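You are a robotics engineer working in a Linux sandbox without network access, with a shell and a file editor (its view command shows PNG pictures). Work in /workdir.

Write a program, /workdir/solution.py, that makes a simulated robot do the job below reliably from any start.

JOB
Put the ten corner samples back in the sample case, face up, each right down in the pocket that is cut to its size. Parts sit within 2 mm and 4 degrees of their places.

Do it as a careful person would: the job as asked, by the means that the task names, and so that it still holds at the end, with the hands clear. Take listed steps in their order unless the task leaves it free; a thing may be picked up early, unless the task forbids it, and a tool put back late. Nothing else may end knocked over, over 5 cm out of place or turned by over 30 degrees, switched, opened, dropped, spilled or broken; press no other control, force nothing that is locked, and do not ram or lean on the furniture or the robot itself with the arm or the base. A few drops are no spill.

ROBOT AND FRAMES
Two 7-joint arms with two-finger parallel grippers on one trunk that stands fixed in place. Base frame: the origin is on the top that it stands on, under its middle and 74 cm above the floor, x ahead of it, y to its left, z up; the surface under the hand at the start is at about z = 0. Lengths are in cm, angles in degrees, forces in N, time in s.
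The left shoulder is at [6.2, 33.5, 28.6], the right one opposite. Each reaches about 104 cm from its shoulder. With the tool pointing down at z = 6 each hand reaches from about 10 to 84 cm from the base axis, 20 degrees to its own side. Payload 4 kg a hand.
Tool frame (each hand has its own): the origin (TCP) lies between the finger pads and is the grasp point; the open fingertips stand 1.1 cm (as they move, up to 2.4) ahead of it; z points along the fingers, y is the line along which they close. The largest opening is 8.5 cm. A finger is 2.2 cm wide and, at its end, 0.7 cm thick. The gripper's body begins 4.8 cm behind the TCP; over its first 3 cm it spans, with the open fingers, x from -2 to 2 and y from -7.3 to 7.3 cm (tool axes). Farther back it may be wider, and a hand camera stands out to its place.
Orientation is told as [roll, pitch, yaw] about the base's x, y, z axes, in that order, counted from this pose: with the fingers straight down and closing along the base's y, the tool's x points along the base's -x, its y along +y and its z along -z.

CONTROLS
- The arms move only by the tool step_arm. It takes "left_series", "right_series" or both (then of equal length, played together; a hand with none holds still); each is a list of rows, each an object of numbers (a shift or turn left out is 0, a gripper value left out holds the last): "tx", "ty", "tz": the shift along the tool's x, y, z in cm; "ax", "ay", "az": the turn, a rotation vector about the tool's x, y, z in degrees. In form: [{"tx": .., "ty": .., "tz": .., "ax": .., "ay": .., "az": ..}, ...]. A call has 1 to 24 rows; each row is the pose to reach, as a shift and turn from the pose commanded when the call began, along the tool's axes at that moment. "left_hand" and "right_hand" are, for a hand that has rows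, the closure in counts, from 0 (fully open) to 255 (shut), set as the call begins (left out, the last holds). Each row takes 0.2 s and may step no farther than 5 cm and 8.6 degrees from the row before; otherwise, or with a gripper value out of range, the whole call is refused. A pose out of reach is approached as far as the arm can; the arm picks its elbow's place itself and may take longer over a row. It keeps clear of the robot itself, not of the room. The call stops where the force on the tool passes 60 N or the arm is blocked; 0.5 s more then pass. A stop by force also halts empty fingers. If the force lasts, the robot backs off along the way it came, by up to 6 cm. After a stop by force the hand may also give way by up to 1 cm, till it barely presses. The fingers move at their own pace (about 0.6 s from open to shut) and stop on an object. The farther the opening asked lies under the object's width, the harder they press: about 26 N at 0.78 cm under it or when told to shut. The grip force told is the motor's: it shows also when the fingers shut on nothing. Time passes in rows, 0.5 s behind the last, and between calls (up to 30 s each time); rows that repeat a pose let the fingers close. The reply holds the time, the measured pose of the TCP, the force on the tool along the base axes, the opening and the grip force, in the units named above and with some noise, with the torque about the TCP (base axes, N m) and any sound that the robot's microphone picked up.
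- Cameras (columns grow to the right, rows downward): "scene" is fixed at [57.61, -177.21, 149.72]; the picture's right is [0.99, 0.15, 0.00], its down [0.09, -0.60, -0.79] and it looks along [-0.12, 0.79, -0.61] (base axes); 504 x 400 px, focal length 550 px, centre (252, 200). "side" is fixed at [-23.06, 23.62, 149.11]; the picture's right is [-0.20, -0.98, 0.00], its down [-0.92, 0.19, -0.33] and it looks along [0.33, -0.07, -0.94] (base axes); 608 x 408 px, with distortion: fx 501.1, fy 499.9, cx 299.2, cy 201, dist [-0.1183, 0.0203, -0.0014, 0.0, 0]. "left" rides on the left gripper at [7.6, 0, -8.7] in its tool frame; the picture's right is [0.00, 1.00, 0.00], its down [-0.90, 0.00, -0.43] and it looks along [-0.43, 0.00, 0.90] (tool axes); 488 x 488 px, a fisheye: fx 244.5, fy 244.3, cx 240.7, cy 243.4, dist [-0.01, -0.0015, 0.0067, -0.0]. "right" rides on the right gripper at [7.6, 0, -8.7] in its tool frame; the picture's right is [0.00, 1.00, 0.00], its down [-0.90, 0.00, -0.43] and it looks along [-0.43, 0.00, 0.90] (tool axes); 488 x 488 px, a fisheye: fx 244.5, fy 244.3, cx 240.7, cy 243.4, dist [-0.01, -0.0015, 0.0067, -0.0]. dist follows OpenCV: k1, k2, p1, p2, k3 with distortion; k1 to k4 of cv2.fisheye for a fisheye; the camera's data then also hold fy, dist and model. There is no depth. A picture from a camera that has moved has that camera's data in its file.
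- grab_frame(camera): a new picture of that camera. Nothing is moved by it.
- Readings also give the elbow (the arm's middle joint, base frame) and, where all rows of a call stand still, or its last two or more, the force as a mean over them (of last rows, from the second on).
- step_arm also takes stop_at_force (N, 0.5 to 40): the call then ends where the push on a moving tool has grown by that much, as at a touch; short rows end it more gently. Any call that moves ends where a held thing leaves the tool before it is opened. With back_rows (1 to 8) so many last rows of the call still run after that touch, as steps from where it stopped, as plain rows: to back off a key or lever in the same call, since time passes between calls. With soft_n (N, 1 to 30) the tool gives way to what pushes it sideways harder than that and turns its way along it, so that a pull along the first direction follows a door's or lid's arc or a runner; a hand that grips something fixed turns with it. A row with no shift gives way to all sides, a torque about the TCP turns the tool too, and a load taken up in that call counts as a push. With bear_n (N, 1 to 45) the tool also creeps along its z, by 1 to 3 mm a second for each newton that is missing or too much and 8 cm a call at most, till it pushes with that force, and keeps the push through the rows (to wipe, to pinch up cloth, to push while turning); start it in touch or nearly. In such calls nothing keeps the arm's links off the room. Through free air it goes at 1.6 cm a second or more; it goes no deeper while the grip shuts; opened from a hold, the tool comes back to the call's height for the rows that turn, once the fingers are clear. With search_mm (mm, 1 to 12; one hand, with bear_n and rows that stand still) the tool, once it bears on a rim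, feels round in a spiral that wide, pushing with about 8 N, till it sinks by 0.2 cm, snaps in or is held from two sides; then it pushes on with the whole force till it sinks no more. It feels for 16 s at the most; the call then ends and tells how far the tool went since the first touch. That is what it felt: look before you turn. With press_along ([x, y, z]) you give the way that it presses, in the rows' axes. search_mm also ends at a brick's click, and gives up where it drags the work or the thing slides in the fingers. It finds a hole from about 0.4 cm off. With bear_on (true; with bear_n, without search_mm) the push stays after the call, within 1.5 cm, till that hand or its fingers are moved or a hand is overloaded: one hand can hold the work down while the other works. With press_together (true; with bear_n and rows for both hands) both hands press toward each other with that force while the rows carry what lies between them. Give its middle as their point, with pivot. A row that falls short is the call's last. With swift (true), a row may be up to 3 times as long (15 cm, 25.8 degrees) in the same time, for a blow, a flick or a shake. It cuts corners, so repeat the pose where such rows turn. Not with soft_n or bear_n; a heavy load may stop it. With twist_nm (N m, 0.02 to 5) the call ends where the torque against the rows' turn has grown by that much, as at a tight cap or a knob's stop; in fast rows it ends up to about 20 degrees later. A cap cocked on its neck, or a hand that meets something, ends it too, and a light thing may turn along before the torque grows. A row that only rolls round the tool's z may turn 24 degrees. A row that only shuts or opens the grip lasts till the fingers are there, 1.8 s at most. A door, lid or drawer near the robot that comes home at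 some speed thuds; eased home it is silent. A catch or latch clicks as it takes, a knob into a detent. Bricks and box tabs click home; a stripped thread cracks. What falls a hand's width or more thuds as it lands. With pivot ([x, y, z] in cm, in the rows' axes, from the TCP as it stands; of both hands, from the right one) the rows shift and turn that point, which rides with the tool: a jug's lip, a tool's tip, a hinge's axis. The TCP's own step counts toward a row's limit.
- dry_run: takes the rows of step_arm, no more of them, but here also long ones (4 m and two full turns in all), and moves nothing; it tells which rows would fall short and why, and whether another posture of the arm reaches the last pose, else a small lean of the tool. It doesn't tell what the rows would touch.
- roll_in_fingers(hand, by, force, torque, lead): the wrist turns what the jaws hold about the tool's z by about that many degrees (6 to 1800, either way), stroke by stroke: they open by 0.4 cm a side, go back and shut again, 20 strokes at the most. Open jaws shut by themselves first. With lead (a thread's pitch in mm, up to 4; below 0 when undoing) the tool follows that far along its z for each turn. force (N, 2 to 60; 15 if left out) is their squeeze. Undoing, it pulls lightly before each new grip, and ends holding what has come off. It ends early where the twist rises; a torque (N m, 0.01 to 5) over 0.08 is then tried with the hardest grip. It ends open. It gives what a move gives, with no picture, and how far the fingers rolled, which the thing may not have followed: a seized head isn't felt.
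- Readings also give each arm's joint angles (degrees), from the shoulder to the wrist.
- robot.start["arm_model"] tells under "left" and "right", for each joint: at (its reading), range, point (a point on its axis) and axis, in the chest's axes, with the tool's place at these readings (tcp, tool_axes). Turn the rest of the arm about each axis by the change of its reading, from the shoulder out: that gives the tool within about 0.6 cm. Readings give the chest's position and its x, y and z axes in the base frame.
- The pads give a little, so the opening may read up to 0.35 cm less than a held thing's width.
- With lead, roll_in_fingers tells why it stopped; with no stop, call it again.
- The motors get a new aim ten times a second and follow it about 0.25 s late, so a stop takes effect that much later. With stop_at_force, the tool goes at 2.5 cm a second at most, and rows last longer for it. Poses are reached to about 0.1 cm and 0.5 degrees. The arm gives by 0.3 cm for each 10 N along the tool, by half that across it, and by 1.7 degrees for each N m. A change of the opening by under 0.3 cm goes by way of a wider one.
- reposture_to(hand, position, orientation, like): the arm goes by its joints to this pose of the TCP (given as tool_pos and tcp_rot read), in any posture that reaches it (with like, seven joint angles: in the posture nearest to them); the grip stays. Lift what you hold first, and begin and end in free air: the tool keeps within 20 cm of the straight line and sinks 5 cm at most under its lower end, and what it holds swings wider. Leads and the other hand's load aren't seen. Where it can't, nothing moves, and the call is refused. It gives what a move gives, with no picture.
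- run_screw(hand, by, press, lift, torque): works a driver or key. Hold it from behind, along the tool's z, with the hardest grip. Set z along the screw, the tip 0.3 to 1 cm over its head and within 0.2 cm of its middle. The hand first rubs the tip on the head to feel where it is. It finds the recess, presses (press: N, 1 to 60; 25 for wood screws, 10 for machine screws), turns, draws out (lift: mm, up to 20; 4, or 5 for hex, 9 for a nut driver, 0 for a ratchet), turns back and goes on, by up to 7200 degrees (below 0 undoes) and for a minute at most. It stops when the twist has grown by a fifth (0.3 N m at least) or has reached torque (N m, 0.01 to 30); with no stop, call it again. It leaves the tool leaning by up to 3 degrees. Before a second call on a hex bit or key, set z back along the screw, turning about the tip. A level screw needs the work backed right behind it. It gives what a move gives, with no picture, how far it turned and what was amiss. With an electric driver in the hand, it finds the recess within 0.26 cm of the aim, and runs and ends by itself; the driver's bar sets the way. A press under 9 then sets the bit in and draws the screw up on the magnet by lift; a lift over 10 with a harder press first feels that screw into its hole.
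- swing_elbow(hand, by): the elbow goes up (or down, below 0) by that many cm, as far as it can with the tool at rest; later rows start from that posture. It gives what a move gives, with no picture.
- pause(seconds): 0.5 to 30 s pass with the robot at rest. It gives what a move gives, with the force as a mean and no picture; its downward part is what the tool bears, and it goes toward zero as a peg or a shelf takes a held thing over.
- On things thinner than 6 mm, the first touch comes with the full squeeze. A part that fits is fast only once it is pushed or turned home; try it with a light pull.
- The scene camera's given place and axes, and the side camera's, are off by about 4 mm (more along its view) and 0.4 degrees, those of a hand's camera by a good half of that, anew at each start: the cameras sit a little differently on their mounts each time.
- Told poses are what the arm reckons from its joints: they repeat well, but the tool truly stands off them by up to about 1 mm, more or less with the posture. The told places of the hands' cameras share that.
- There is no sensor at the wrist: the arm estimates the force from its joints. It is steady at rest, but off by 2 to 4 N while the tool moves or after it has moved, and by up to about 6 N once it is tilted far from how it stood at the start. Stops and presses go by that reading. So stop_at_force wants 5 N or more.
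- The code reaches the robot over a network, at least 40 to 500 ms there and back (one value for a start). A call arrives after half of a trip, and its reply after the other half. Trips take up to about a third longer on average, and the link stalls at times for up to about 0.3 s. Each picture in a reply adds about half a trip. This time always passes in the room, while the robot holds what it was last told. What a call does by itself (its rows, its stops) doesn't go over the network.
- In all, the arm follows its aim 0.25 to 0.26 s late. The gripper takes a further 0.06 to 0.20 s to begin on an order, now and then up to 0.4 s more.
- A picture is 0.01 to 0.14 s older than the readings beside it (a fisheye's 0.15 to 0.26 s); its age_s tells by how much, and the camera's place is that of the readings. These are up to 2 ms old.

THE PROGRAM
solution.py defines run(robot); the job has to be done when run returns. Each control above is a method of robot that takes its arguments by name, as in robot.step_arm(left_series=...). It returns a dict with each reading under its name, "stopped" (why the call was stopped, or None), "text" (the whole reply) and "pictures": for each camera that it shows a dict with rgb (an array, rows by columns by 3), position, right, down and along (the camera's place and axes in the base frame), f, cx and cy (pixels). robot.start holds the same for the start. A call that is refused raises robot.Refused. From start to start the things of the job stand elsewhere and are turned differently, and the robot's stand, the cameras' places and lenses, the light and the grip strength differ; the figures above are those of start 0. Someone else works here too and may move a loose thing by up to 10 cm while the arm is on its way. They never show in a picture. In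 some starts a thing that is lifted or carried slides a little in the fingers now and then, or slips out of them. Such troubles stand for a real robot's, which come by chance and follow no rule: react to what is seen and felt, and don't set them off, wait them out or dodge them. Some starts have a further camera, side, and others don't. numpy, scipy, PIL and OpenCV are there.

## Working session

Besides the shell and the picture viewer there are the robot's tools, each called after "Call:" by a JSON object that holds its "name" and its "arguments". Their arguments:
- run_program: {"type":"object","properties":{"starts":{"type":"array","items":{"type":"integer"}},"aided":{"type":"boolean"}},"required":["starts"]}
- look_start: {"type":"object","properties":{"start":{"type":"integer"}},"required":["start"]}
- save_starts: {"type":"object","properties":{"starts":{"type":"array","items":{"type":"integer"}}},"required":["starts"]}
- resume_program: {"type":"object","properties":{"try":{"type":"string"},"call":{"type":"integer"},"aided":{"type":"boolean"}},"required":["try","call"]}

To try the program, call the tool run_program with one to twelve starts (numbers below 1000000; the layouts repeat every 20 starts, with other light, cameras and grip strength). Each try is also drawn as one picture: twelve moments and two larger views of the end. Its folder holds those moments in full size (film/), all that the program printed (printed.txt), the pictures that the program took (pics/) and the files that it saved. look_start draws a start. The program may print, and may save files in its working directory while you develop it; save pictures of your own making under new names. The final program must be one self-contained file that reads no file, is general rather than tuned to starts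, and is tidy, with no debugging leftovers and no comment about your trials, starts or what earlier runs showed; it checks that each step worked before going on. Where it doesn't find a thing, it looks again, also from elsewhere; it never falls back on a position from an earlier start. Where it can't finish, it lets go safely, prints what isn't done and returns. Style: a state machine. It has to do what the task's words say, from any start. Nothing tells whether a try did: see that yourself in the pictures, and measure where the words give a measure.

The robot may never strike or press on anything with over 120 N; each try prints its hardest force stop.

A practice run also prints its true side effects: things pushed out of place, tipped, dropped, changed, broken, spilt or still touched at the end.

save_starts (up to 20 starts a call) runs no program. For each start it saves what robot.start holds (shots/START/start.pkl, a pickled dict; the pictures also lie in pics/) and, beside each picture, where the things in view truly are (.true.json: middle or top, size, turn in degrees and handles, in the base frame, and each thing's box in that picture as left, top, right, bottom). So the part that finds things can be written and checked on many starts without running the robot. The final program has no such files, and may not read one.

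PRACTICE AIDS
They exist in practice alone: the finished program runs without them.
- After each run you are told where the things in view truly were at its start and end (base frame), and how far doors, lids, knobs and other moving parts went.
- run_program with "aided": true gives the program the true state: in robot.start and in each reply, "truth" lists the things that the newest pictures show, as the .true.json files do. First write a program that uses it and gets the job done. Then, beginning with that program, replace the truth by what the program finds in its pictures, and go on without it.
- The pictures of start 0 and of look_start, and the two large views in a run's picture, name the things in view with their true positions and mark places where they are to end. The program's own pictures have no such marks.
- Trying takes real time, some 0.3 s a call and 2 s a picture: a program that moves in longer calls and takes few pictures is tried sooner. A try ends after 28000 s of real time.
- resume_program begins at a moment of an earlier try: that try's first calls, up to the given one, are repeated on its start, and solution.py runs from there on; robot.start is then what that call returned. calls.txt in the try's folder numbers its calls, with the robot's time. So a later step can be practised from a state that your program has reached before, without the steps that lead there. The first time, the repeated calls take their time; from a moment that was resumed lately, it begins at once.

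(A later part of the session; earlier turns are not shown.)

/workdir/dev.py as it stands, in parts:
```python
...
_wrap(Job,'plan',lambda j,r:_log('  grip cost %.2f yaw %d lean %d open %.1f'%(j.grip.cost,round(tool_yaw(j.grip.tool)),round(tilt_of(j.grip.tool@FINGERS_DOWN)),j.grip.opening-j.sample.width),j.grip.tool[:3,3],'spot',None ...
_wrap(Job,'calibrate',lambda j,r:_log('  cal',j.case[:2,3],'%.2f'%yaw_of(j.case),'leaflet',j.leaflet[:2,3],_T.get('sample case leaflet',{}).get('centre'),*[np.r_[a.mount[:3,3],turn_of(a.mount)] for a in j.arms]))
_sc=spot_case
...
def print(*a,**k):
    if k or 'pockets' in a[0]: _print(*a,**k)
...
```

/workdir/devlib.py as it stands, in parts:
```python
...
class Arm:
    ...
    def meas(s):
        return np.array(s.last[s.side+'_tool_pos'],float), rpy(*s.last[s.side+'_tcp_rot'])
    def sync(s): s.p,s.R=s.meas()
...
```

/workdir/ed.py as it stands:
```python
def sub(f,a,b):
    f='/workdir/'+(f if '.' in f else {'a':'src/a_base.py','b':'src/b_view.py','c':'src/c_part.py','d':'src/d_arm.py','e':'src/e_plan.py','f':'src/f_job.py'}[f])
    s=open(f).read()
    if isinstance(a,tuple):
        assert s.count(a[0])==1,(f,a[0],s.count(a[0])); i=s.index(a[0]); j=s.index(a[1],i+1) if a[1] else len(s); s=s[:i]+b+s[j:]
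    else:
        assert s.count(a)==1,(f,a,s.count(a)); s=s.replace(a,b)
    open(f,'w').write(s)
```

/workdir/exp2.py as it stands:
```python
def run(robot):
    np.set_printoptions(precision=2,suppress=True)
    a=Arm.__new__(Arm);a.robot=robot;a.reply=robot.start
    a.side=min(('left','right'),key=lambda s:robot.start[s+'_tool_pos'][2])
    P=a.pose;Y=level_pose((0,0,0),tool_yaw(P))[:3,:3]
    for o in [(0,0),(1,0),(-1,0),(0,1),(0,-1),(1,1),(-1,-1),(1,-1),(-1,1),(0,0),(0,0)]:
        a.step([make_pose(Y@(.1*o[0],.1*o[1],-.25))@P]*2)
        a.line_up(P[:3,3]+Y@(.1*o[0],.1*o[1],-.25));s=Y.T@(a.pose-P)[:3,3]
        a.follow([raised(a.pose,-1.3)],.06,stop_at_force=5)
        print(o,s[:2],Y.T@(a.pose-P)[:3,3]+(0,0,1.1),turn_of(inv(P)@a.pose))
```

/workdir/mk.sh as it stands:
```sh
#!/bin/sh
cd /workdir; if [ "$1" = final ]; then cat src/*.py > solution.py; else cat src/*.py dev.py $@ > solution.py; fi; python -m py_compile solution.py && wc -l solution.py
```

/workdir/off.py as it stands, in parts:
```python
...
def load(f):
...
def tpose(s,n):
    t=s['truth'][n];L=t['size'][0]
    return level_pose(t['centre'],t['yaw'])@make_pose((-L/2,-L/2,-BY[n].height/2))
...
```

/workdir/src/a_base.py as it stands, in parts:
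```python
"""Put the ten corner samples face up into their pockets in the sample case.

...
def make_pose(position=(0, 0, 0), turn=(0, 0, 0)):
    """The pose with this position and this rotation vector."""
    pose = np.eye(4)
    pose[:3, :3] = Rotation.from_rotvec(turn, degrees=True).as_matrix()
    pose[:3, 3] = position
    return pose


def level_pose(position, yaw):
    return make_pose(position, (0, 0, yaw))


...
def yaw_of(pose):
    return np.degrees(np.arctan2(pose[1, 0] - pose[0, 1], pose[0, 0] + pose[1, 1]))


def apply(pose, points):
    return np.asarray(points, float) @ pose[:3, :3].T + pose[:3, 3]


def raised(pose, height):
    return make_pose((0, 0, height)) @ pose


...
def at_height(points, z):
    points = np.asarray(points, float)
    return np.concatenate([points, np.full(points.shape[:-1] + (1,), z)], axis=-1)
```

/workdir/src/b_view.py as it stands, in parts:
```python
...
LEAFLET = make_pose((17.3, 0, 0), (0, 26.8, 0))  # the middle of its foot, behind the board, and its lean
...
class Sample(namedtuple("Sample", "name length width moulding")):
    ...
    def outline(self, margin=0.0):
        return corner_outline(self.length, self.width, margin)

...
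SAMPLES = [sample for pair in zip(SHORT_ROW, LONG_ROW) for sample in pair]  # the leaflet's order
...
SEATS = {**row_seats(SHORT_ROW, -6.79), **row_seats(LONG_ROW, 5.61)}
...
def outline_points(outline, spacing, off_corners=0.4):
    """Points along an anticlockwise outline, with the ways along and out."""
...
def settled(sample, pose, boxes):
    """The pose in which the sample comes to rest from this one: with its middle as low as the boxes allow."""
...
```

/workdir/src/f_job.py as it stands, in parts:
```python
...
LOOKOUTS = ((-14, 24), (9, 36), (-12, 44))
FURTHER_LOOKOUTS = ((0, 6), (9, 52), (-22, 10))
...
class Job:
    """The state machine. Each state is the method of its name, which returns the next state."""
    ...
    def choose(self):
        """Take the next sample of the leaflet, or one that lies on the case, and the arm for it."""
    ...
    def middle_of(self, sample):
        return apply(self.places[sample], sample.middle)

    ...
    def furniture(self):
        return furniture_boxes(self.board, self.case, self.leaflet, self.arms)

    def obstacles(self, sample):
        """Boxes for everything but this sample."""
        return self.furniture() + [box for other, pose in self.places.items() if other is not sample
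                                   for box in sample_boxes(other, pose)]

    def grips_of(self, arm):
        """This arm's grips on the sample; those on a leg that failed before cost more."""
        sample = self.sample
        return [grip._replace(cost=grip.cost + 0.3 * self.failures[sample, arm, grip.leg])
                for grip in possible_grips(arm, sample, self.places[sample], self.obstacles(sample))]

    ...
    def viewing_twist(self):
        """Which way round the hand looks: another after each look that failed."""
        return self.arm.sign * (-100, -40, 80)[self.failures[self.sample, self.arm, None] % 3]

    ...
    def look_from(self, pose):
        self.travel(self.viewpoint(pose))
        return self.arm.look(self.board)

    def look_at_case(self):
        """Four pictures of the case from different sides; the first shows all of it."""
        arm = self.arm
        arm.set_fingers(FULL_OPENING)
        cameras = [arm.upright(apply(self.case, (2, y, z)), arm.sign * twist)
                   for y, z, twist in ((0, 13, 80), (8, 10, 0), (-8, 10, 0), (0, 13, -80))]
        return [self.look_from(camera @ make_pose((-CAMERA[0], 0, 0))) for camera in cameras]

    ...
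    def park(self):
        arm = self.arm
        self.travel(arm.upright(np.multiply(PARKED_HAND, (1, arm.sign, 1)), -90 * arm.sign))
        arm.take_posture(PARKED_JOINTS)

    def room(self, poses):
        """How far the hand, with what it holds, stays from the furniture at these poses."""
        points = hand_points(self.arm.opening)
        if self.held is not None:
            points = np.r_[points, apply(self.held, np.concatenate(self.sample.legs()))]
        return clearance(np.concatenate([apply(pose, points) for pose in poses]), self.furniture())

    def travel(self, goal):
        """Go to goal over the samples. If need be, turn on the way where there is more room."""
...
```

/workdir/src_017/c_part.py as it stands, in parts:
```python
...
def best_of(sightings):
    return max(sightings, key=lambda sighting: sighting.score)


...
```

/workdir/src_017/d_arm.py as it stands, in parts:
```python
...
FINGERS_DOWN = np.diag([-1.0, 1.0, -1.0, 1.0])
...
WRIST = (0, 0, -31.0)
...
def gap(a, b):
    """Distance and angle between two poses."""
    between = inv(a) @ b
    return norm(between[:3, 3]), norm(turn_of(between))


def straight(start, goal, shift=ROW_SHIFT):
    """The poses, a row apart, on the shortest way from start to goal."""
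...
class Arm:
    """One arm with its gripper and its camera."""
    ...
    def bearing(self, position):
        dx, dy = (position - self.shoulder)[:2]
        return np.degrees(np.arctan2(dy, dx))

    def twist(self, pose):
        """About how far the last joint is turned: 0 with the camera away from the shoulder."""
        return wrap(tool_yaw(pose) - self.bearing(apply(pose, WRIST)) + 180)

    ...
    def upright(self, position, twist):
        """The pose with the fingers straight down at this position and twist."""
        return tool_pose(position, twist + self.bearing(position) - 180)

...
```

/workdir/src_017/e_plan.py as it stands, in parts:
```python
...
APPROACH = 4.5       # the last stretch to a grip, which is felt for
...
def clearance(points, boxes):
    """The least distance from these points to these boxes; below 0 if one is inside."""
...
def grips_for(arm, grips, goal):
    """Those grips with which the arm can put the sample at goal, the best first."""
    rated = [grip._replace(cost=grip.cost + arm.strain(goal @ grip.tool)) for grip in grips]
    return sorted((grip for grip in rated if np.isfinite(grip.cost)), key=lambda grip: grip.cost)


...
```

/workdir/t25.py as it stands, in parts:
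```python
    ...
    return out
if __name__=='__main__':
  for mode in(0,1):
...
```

```bash
cd /workdir && python - <<'EOF'
from ed import sub
sub('f','''                best[sample] = best_of([best.get(sample, sighting), sighting])
''','''                best[sample] = best_of([best.get(sample, sighting), sighting])
                self.places[sample] = best[sample].pose
''')
sub('f','''        self.places.update({sample: sighting.pose for sample, sighting in best.items()})
''','')
EOF
python - <<'EOF'
import json
j=json.load(open('/workdir/shots/19/pics/000_scene.true.json'));print(str(j)[:700])
EOF
cat > geo.py <<'EOF'
from off import *
import json,off
from multiprocessing import Pool
class Rob:
    def __init__(s,n): s.start=pickle.load(open('shots/%d/start.pkl'%n,'rb'))
def truth(n):
    T={}
    for f in glob.glob('shots/%d/pics/*.true.json'%n):
        j=json.load(open(f))
        for t in (j if isinstance(j,list) else j['things']): T[t['name'].replace(' corner sample','')]=t
    return T
def setpose(a,p):
    a.reply=dict(a.reply);a.reply[a.side+'_tool_pos']=p[:3,3];a.reply[a.side+'_tcp_rot']=Rotation.from_matrix((p@FINGERS_DOWN)[:3,:3]).as_euler('xyz',degrees=True)
def job(n):
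    j=Job(Rob(n));T=truth(n);j.log=[]
    j.board=j.case=level_pose((*T['sample case']['centre'][:2],0),0)
    j.leaflet=j.board@LEAFLET@make_pose((0,T['sample case leaflet']['centre'][1]-j.case[1,3],0))
    j.places={s:tpose({'truth':T},s.name) for s in SAMPLES if s.name in T}
    def follow(a,way,*x,**k):
        fine=[p for s,g in zip([a.pose]+way,way) for p in straight(s,g,2)]
        j.log.append((j.room(fine),max(abs(a.twist(p)) for p in fine[1:]),max(abs(a.bearing(apply(p,WRIST))) for p in fine),min(norm(apply(p,WRIST)-a.shoulder) for p in fine)));setpose(a,way[-1]);return True
    Arm.follow=follow;Arm.twist_now=lambda a:a.twist(a.pose);Arm.look=lambda a,b:None;Arm.set_fingers=Arm.take_posture=lambda a,b:None
    return j
def look(j,tag,p,out):
    j.look_from(p);r=j.log[-1];d=gap(p,j.arm.pose)[0]
    if d>7 or r[0]<0 or r[1]>160 or r[2]>125 or r[3]<24.5: out.append('%s %s want %s dev %.0f room %.1f twist %d bearing %d reach %.1f'%(tag,j.arm.side[0],p[:2,3].round(),d,*r))
def one(n):
    j=job(n);out=[]
    for a in j.arms:
        j.arm=a;j.look_at_case()
        if min(r[0] for r in j.log[-4:])<0.5: out.append('case room %s'%np.array(j.log[-4:])[:,0])
        for some in(LOOKOUTS,FURTHER_LOOKOUTS):
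            j.park()
            for x,y in some: look(j,'lookout',a.upright(apply(j.board,(x,a.sign*y,21)),j.viewing_twist()),out)
        j.park()
    for s in list(j.places):
        j.to_do=lambda:[s];j.choose();m=j.middle_of(s);a=j.arm
        setpose(a,a.upright(apply(j.case,(0,0,8)),0))
        over=a.upright(at_height(m[:2],10),j.viewing_twist())
        for sh in((-7,-4,0),(-2,4,0)): look(j,s.name,over@make_pose(sh),out)
    return out
if __name__=='__main__':
    for n,o in enumerate(Pool(2).map(one,range(20))):
        for l in o: print(n,l)
EOF
time OMP_NUM_THREADS=1 python geo.py
```

```text
{'time_s': 0.0, 'things': [{'name': 'gilt corner sample', 'centre': [24.3, -41.5, 2.0], 'size': [8.8, 8.8, 2.1], 'yaw': 45.0, 'tilt': 0, 'foot_top_z': [0.9, 3.0], 'box': [307, 158, 339, 185]}, {'name': 'walnut corner sample', 'centre': [37.5, 5.5, 1.9], 'size': [8.8, 8.8, 2.0], 'yaw': -135.0, 'tilt': 0, 'foot_top_z': [0.9, 2.9], 'box': [145, 212, 181, 244]}, {'name': 'black corner sample', 'centre': [34.5, 25.9, 2.0], 'size': [8.8, 8.8, 2.1], 'yaw': -93.0, 'tilt': 13, 'foot_top_z': [0.0, 4.0], 'box': [76, 273, 126, 307]}, {'name': 'oak corner sample', 'centre': [35.7, -56.0, 1.8], 'size': [8.8, 8.8, 1.7], 'yaw': -120.0, 'tilt': 0, 'foot_top_z': [0.9, 2.6], 'box': [309, 122, 344, 144]}, {'nam
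4 silver l want [19. 38.] dev 8 room 7.4 twist 113 bearing 26 reach 25.2
7 silver r want [19. 34.] dev 12 room 1.0 twist 107 bearing 78 reach 58.1
8 silver l want [17. 41.] dev 9 room 6.5 twist 111 bearing 40 reach 25.2
10 cherry r want [  9. -47.] dev 7 room 4.5 twist 130 bearing 76 reach 25.1
10 silver l want [20. 37.] dev 7 room 7.8 twist 112 bearing 21 reach 25.2
14 silver l want [16. 37.] dev 11 room 7.1 twist 114 bearing 23 reach 25.2
16 cherry r want [  1. -44.] dev 9 room 4.5 twist 137 bearing 113 reach 24.8
19 lookout r want [ 10. -28.] dev 9 room 1.5 twist 118 bearing 48 reach 28.4
real	1m37.599s
user	2m45.996s
sys	0m0.445s
```

```bash
cd /workdir && cat > geo2.py <<'EOF'
from geo import *
def one(n):
    j=job(n);out=[];rng=np.random.default_rng(n);P=dict(j.places);cnt=0
    for k,s in enumerate(SAMPLES):
      if s not in P: continue
      for rep in range(3):
        j.places={o:(P[o] if SAMPLES.index(o)>k else j.case@SEATS[o]) for o in P if o is not s}
        for _ in range(100):
            a=rng.uniform(0,6.3);p=make_pose(np.r_[np.cos(a),np.sin(a),0]*rng.uniform(5,10))@P[s];p[2,3]=.9
            if clearance(apply(p,outline_points(s.outline(),.5)[0]+(0,0,1)),j.obstacles(s))>.3: break
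        else: continue
        p=j.places[s]=settled(s,p,j.furniture());cnt+=1
        j.to_do=lambda:[s];j.choose();m=j.middle_of(s);a=j.arm
        G=[j.grips_of(b) for b in j.arms];g=G[j.arms.index(a)]
        if not g: out.append('%s at %s yaw %d: no grip for %s; other arm %d'%(s.name,m[:2].round(),yaw_of(p),a.side,len(G[0]+G[1])));continue
        setpose(a,a.upright(apply(j.case,(0,0,8)),0))
        over=a.upright(at_height(m[:2],10),j.viewing_twist());o=[]
        for sh in((-7,-4,0),(-2,4,0)): look(j,s.name,over@make_pose(sh),o)
        d=grips_for(a,g,j.seat);b=(d or sorted(g,key=lambda x:x.cost))[0]
        j.travel(p@raised(b.tool,APPROACH));L=np.array(j.log[-3:])
        if L[:,0].min()<0 or L[:,1].max()>165 or L[:,2].max()>130: out.append('%s at %s %s room %s twist %d bearing %d'%(s.name,m[:2].round(),a.side,L[:,0].round(1),L[:,1].max(),L[:,2].max()))
    return cnt,out
if __name__=='__main__':
    O=Pool(2).map(one,range(20));print(sum(o[0] for o in O))
    for n,o in enumerate(O):
        for l in o[1]: print(n,l)
EOF
time OMP_NUM_THREADS=1 python geo2.py
```

```text
600
3 gilt at [ 20. -27.] left room [ 4.5  1.3 -0.1] twist 105 bearing 76
3 silver at [16. 33.] left room [ 4.5  7.1 -0.7] twist 122 bearing 63
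6 cherry at [ 12. -44.] right room [ 4.5  7.  -0.1] twist 136 bearing 97
15 cherry at [  3. -48.] right room [4.5 6.6 3.3] twist 150 bearing 133
16 cherry at [  3. -43.] right room [-4.1  4.4  3.7] twist 150 bearing 151
16 cherry at [  3. -44.] right room [3.2 5.3 5.1] twist 141 bearing 145
real	7m30.480s
user	13m42.948s
sys	0m0.415s
```

```bash
cd /workdir && ./mk.sh final && awk 'length>120' solution.py; rm -rf src_019; cp -r src src_019
```

```text
1508 solution.py
```

Call:
{"name": "run_program", "arguments": {"starts": [479,1019,2039,1016,1015,1009]}}

```text
start 479: the program ran to its end; ended at 1268 s after 877 calls; force stops 0; side effects: none; picture: runs/019_start479/film.png
truly, at the start (base frame, cm): gilt corner sample middle [24.3, -41.5, 2.0], turned 45.0 degrees; walnut corner sample middle [37.5, 5.5, 1.9], turned -135.0 degrees; black corner sample middle [34.5, 25.9, 2.0], turned -93.0 degrees; oak corner sample middle [35.7, -56.0, 1.8], turned -120.0 degrees; silver corner sample middle [15.8, 20.1, 1.8], turned 102.0 degrees; red corner sample middle [24.3, 5.7, 1.9], turned -135.0 degrees; white corner sample middle [39.9, -42.1, 1.8], turned 137.0 degrees; blue corner sample middle [47.9, -54.2, 1.8], turned -25.0 degrees; green corner sample middle [49.3, 20.6, 1.9], turned 137.0 degrees; cherry corner sample middle [20.9, -63.0, 2.1], turned 110.0 degrees; sample case leaflet middle [60.2, -18.1, 13.3], turned -90.0 degrees; sample case middle [32.5, -18.0, 1.8], turned -90.0 degrees; cream work board middle [32.5, -18.0, 0.5], turned -90.0 degrees
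truly, at the end (base frame, cm): gilt corner sample middle [38.1, -9.1, 3.0], turned -135.0 degrees; walnut corner sample middle [38.1, -15.4, 2.9], turned -135.0 degrees; black corner sample middle [38.1, -21.2, 3.0], turned -135.0 degrees; oak corner sample middle [38.1, -26.6, 2.8], turned -135.0 degrees; silver corner sample middle [38.1, -31.5, 2.8], turned -135.0 degrees; red corner sample middle [25.7, -7.9, 2.9], turned -135.0 degrees; white corner sample middle [25.7, -13.9, 2.8], turned -135.0 degrees; blue corner sample middle [25.7, -19.5, 2.8], turned -136.0 degrees; green corner sample middle [25.7, -24.7, 3.0], turned -136.0 degrees; cherry corner sample middle [25.7, -29.2, 3.0], turned -135.0 degrees; sketchbook middle [22.0, 73.0, 14.7], turned -2.0 degrees; screw press platen middle [52.0, 76.0, 23.4], slid to 0.0 (shut 0.0, open 6.0); sample case middle [32.5, -18.0, 1.8], turned -90.0 degrees; cream work board middle [32.5, -18.0, 0.5], turned -90.0 degrees; sample case leaflet middle [60.2, -18.1, 13.3], turned -90.0 degrees
truly, parts that move: screw press platen slides from 0 (shut) to 60 (open) mm: 0 at the start, 0 to 0 on the way, 0 at the end; screw press bar turns from 0 (shut) to 200 (open) degrees: 0 at the start, 0 to 0 on the way, 0 at the end
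PICK: the gilt sample has moved
MEASURE: the gilt sample needs a closer look
MEASURE: the silver sample needs a closer look
CARRY: the silver sample was sliding out of the fingers
All samples are in their pockets.

start 1019: the program ran to its end; ended at 1074 s after 836 calls; force stops 0; side effects: none; picture: runs/019_start1019/film.png
truly, at the start (base frame, cm): gilt corner sample middle [24.3, -41.5, 2.0], turned 45.0 degrees; walnut corner sample middle [37.5, 5.5, 1.9], turned -135.0 degrees; black corner sample middle [34.5, 25.9, 2.0], turned -93.0 degrees; oak corner sample middle [35.7, -56.0, 1.8], turned -120.0 degrees; silver corner sample middle [15.8, 20.1, 1.8], turned 102.0 degrees; red corner sample middle [24.3, 5.7, 1.9], turned -135.0 degrees; white corner sample middle [39.9, -42.1, 1.8], turned 137.0 degrees; blue corner sample middle [47.9, -54.2, 1.8], turned -25.0 degrees; green corner sample middle [49.3, 20.6, 1.9], turned 137.0 degrees; cherry corner sample middle [20.9, -63.0, 2.1], turned 110.0 degrees; sample case leaflet middle [60.2, -18.1, 13.3], turned -90.0 degrees; sample case middle [32.5, -18.0, 1.8], turned -90.0 degrees; cream work board middle [32.5, -18.0, 0.5], turned -90.0 degrees
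truly, at the end (base frame, cm): gilt corner sample middle [38.1, -9.0, 3.0], turned -135.0 degrees; walnut corner sample middle [38.1, -15.3, 2.9], turned -135.0 degrees; black corner sample middle [38.1, -21.2, 3.0], turned -135.0 degrees; oak corner sample middle [38.1, -26.6, 2.8], turned -135.0 degrees; silver corner sample middle [38.1, -31.6, 2.8], turned -135.0 degrees; red corner sample middle [25.7, -7.9, 2.9], turned -135.0 degrees; white corner sample middle [25.7, -13.9, 2.8], turned -135.0 degrees; blue corner sample middle [25.7, -19.6, 2.8], turned -135.0 degrees; green corner sample middle [25.7, -24.6, 3.0], turned -135.0 degrees; cherry corner sample middle [25.7, -29.3, 3.0], turned -135.0 degrees; sketchbook middle [22.0, 73.0, 14.7], turned -2.0 degrees; screw press platen middle [52.0, 76.0, 23.4], slid to 0.0 (shut 0.0, open 6.0); sample case middle [32.5, -18.0, 1.8], turned -90.0 degrees; cream work board middle [32.5, -18.0, 0.5], turned -90.0 degrees; sample case leaflet middle [60.2, -18.1, 13.3], turned -90.0 degrees
truly, parts that move: screw press platen slides from 0 (shut) to 60 (open) mm: 0 at the start, 0 to 0 on the way, 0 at the end; screw press bar turns from 0 (shut) to 200 (open) degrees: 0 at the start, 0 to 0 on the way, 0 at the end
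MEASURE: the silver sample needs a closer look
All samples are in their pockets.

start 2039: the program ran to its end; ended at 1426 s after 968 calls; force stops 0; side effects: none; picture: runs/019_start2039/film.png
truly, at the start (base frame, cm): gilt corner sample middle [24.3, -41.5, 2.0], turned 45.0 degrees; walnut corner sample middle [37.5, 5.5, 1.9], turned -135.0 degrees; black corner sample middle [34.5, 25.9, 2.0], turned -93.0 degrees; oak corner sample middle [35.7, -56.0, 1.8], turned -120.0 degrees; silver corner sample middle [15.8, 20.1, 1.8], turned 102.0 degrees; red corner sample middle [24.3, 5.7, 1.9], turned -135.0 degrees; white corner sample middle [39.9, -42.1, 1.8], turned 137.0 degrees; blue corner sample middle [47.9, -54.2, 1.8], turned -25.0 degrees; green corner sample middle [49.3, 20.6, 1.9], turned 137.0 degrees; cherry corner sample middle [20.9, -63.0, 2.1], turned 110.0 degrees; sample case leaflet middle [60.2, -18.1, 13.3], turned -90.0 degrees; sample case middle [32.5, -18.0, 1.8], turned -90.0 degrees; cream work board middle [32.5, -18.0, 0.5], turned -90.0 degrees
truly, at the end (base frame, cm): gilt corner sample middle [38.1, -9.0, 3.0], turned -135.0 degrees; walnut corner sample middle [38.1, -15.4, 2.9], turned -136.0 degrees; black corner sample middle [38.1, -21.2, 3.0], turned -135.0 degrees; oak corner sample middle [38.1, -26.6, 2.8], turned -135.0 degrees; silver corner sample middle [38.0, -31.5, 2.8], turned -135.0 degrees; red corner sample middle [25.8, -7.9, 2.9], turned -135.0 degrees; white corner sample middle [25.8, -14.0, 2.8], turned -135.0 degrees; blue corner sample middle [25.7, -19.5, 2.8], turned -135.0 degrees; green corner sample middle [25.7, -24.7, 3.0], turned -135.0 degrees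; cherry corner sample middle [25.7, -29.2, 3.0], turned -135.0 degrees; sketchbook middle [22.0, 73.0, 14.7], turned -2.0 degrees; screw press platen middle [52.0, 76.0, 23.4], slid to 0.0 (shut 0.0, open 6.0); sample case middle [32.5, -18.0, 1.8], turned -90.0 degrees; cream work board middle [32.5, -18.0, 0.5], turned -90.0 degrees; sample case leaflet middle [60.2, -18.1, 13.3], turned -90.0 degrees
truly, parts that move: screw press platen slides from 0 (shut) to 60 (open) mm: 0 at the start, 0 to 0 on the way, 0 at the end; screw press bar turns from 0 (shut) to 200 (open) degrees: 0 at the start, 0 to 0 on the way, 0 at the end
CARRY: the blue sample was sliding out of the fingers
CARRY: the black sample was sliding out of the fingers
MEASURE: the silver sample needs a closer look
CARRY: the silver sample was sliding out of the fingers
MEASURE: the silver sample needs a closer look
MEASURE: the silver sample is not where it seemed to be
All samples are in their pockets.

start 1016: the program ran to its end; ended at 1526 s after 1019 calls; force stops 0; side effects: none; picture: runs/019_start1016/film.png
truly, at the start (base frame, cm): gilt corner sample middle [29.3, -41.5, 2.0], turned 45.0 degrees; walnut corner sample middle [42.5, 5.5, 1.9], turned -135.0 degrees; black corner sample middle [41.3, 19.0, 2.0], turned -69.0 degrees; oak corner sample middle [30.8, -54.0, 1.8], turned -176.0 degrees; silver corner sample middle [20.1, 22.8, 1.4], turned -127.0 degrees; red corner sample middle [29.3, 5.7, 1.9], turned -135.0 degrees; white corner sample middle [42.5, -41.7, 1.8], turned 45.0 degrees; blue corner sample middle [49.5, -55.0, 1.8], turned -45.0 degrees; green corner sample middle [53.9, 23.0, 2.0], turned -99.0 degrees; cherry corner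 sample middle [7.2, -45.7, 1.1], turned 146.0 degrees; sample case middle [37.5, -18.0, 1.8], turned -90.0 degrees; sample case leaflet middle [64.5, -18.0, 13.3], turned -90.0 degrees; cream work board middle [37.5, -18.0, 0.5], turned -90.0 degrees
truly, at the end (base frame, cm): gilt corner sample middle [43.1, -9.0, 3.0], turned -135.0 degrees; walnut corner sample middle [43.1, -15.4, 2.9], turned -136.0 degrees; black corner sample middle [43.1, -21.2, 3.0], turned -135.0 degrees; oak corner sample middle [43.1, -26.6, 2.8], turned -135.0 degrees; silver corner sample middle [43.1, -31.6, 2.8], turned -135.0 degrees; red corner sample middle [30.7, -7.9, 2.9], turned -135.0 degrees; white corner sample middle [30.7, -14.0, 2.8], turned -135.0 degrees; blue corner sample middle [30.7, -19.6, 2.8], turned -135.0 degrees; green corner sample middle [30.7, -24.7, 3.0], turned -135.0 degrees; cherry corner sample middle [30.7, -29.3, 3.0], turned -135.0 degrees; sketchbook middle [27.0, 73.0, 14.7], turned -2.0 degrees; sample case middle [37.5, -18.0, 1.8], turned -90.0 degrees; cream work board middle [37.5, -18.0, 0.5], turned -90.0 degrees; screw press platen middle [57.0, 76.0, 23.4], slid to 0.0 (shut 0.0, open 6.0); screw press bar middle [57.0, 76.0, 44.1], turned to 0.0 degrees (shut 0.0, open 200.0); sample case leaflet middle [64.5, -18.0, 13.3], turned -90.0 degrees
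truly, parts that move: screw press platen slides from 0 (shut) to 60 (open) mm: 0 at the start, 0 to 0 on the way, 0 at the end; screw press bar turns from 0 (shut) to 200 (open) degrees: 0 at the start, 0 to 0 on the way, 0 at the end
MEASURE: the silver sample is not where it seemed to be
INSERT: the silver sample does not go into its pocket
All samples are in their pockets.

start 1015: the program ran to its end; ended at 1101 s after 910 calls; force stops 0; side effects: none; picture: runs/019_start1015/film.png
truly, at the start (base frame, cm): gilt corner sample middle [29.3, -41.5, 2.0], turned 45.0 degrees; walnut corner sample middle [42.5, 5.5, 1.9], turned -135.0 degrees; black corner sample middle [38.5, 19.0, 2.0], turned -45.0 degrees; oak corner sample middle [35.6, -57.5, 1.8], turned 108.0 degrees; silver corner sample middle [18.6, 17.9, 1.4], turned -89.0 degrees; red corner sample middle [29.3, 5.7, 1.9], turned -135.0 degrees; white corner sample middle [45.9, -40.9, 1.8], turned -14.0 degrees; blue corner sample middle [49.5, -55.0, 1.8], turned -45.0 degrees; green corner sample middle [53.1, 21.2, 2.0], turned -38.0 degrees; cherry corner sample middle [10.8, -49.7, 1.1], turned -57.0 degrees; sample case leaflet middle [64.5, -18.0, 13.3], turned -90.0 degrees; sample case middle [37.5, -18.0, 1.8], turned -90.0 degrees; cream work board middle [37.5, -18.0, 0.5], turned -90.0 degrees
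truly, at the end (base frame, cm): gilt corner sample middle [43.1, -9.0, 3.0], turned -135.0 degrees; walnut corner sample middle [43.1, -15.3, 2.9], turned -135.0 degrees; black corner sample middle [43.1, -21.3, 3.0], turned -135.0 degrees; oak corner sample middle [43.2, -26.6, 2.8], turned -135.0 degrees; silver corner sample middle [43.1, -31.5, 2.8], turned -135.0 degrees; red corner sample middle [30.7, -7.9, 2.9], turned -135.0 degrees; white corner sample middle [30.7, -14.0, 2.8], turned -135.0 degrees; blue corner sample middle [30.7, -19.5, 2.8], turned -135.0 degrees; green corner sample middle [30.8, -24.6, 3.0], turned -135.0 degrees; cherry corner sample middle [30.7, -29.2, 3.0], turned -135.0 degrees; sketchbook middle [27.0, 73.0, 14.7], turned -2.0 degrees; sample case middle [37.5, -18.0, 1.8], turned -90.0 degrees; screw press platen middle [57.0, 76.0, 23.4], slid to 0.0 (shut 0.0, open 6.0); cream work board middle [37.5, -18.0, 0.5], turned -90.0 degrees; sample case leaflet middle [64.5, -18.0, 13.3], turned -90.0 degrees
truly, parts that move: screw press platen slides from 0 (shut) to 60 (open) mm: 0 at the start, 0 to 0 on the way, 0 at the end
All samples are in their pockets.

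start 1009: the program ran to its end; ended at 1492 s after 1153 calls; force stops 0; side effects: none; picture: runs/019_start1009/film.png
truly, at the start (base frame, cm): gilt corner sample middle [29.3, -36.5, 2.0], turned 45.0 degrees; walnut corner sample middle [44.0, 14.8, 1.9], turned 95.0 degrees; black corner sample middle [40.9, 29.1, 2.0], turned -66.0 degrees; oak corner sample middle [38.3, -57.0, 1.8], turned 43.0 degrees; silver corner sample middle [25.1, 34.5, 1.4], turned 86.0 degrees; red corner sample middle [29.3, 10.7, 1.9], turned -135.0 degrees; white corner sample middle [45.1, -39.4, 1.8], turned -175.0 degrees; blue corner sample middle [54.2, -45.6, 1.8], turned -1.0 degrees; green corner sample middle [57.1, 17.0, 1.6], turned 18.0 degrees; cherry corner sample middle [20.5, -52.1, 1.6], turned 73.0 degrees; sample case middle [37.5, -13.0, 1.8], turned -90.0 degrees; cream work board middle [37.5, -13.0, 0.5], turned -90.0 degrees; sample case leaflet middle [64.9, -14.0, 13.3], turned -90.0 degrees
truly, at the end (base frame, cm): gilt corner sample middle [43.1, -4.0, 3.0], turned -135.0 degrees; walnut corner sample middle [43.0, -10.4, 2.9], turned -135.0 degrees; black corner sample middle [43.0, -16.2, 3.0], turned -135.0 degrees; oak corner sample middle [43.1, -21.6, 2.8], turned -135.0 degrees; silver corner sample middle [43.0, -26.5, 2.8], turned -135.0 degrees; red corner sample middle [30.7, -2.9, 2.9], turned -135.0 degrees; white corner sample middle [30.7, -8.9, 2.8], turned -135.0 degrees; blue corner sample middle [30.7, -14.5, 2.8], turned -135.0 degrees; green corner sample middle [30.7, -19.7, 3.0], turned -135.0 degrees; cherry corner sample middle [30.7, -24.2, 3.0], turned -134.0 degrees; sketchbook middle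 [27.0, 78.0, 14.7], turned -2.0 degrees; sample case middle [37.5, -13.0, 1.8], turned -90.0 degrees; cream work board middle [37.5, -13.0, 0.5], turned -90.0 degrees; screw press platen middle [57.0, 81.0, 23.4], slid to 0.0 (shut 0.0, open 6.0)
truly, parts that move: screw press platen slides from 0 (shut) to 60 (open) mm: 0 at the start, 0 to 0 on the way, 0 at the end
CARRY: the white sample was sliding out of the fingers
CARRY: the walnut sample has slipped
CARRY: the blue sample has slipped
CARRY: the black sample has slipped
INSERT: the green sample does not go into its pocket
MEASURE: the silver sample needs a closer look
All samples are in their pockets.
```

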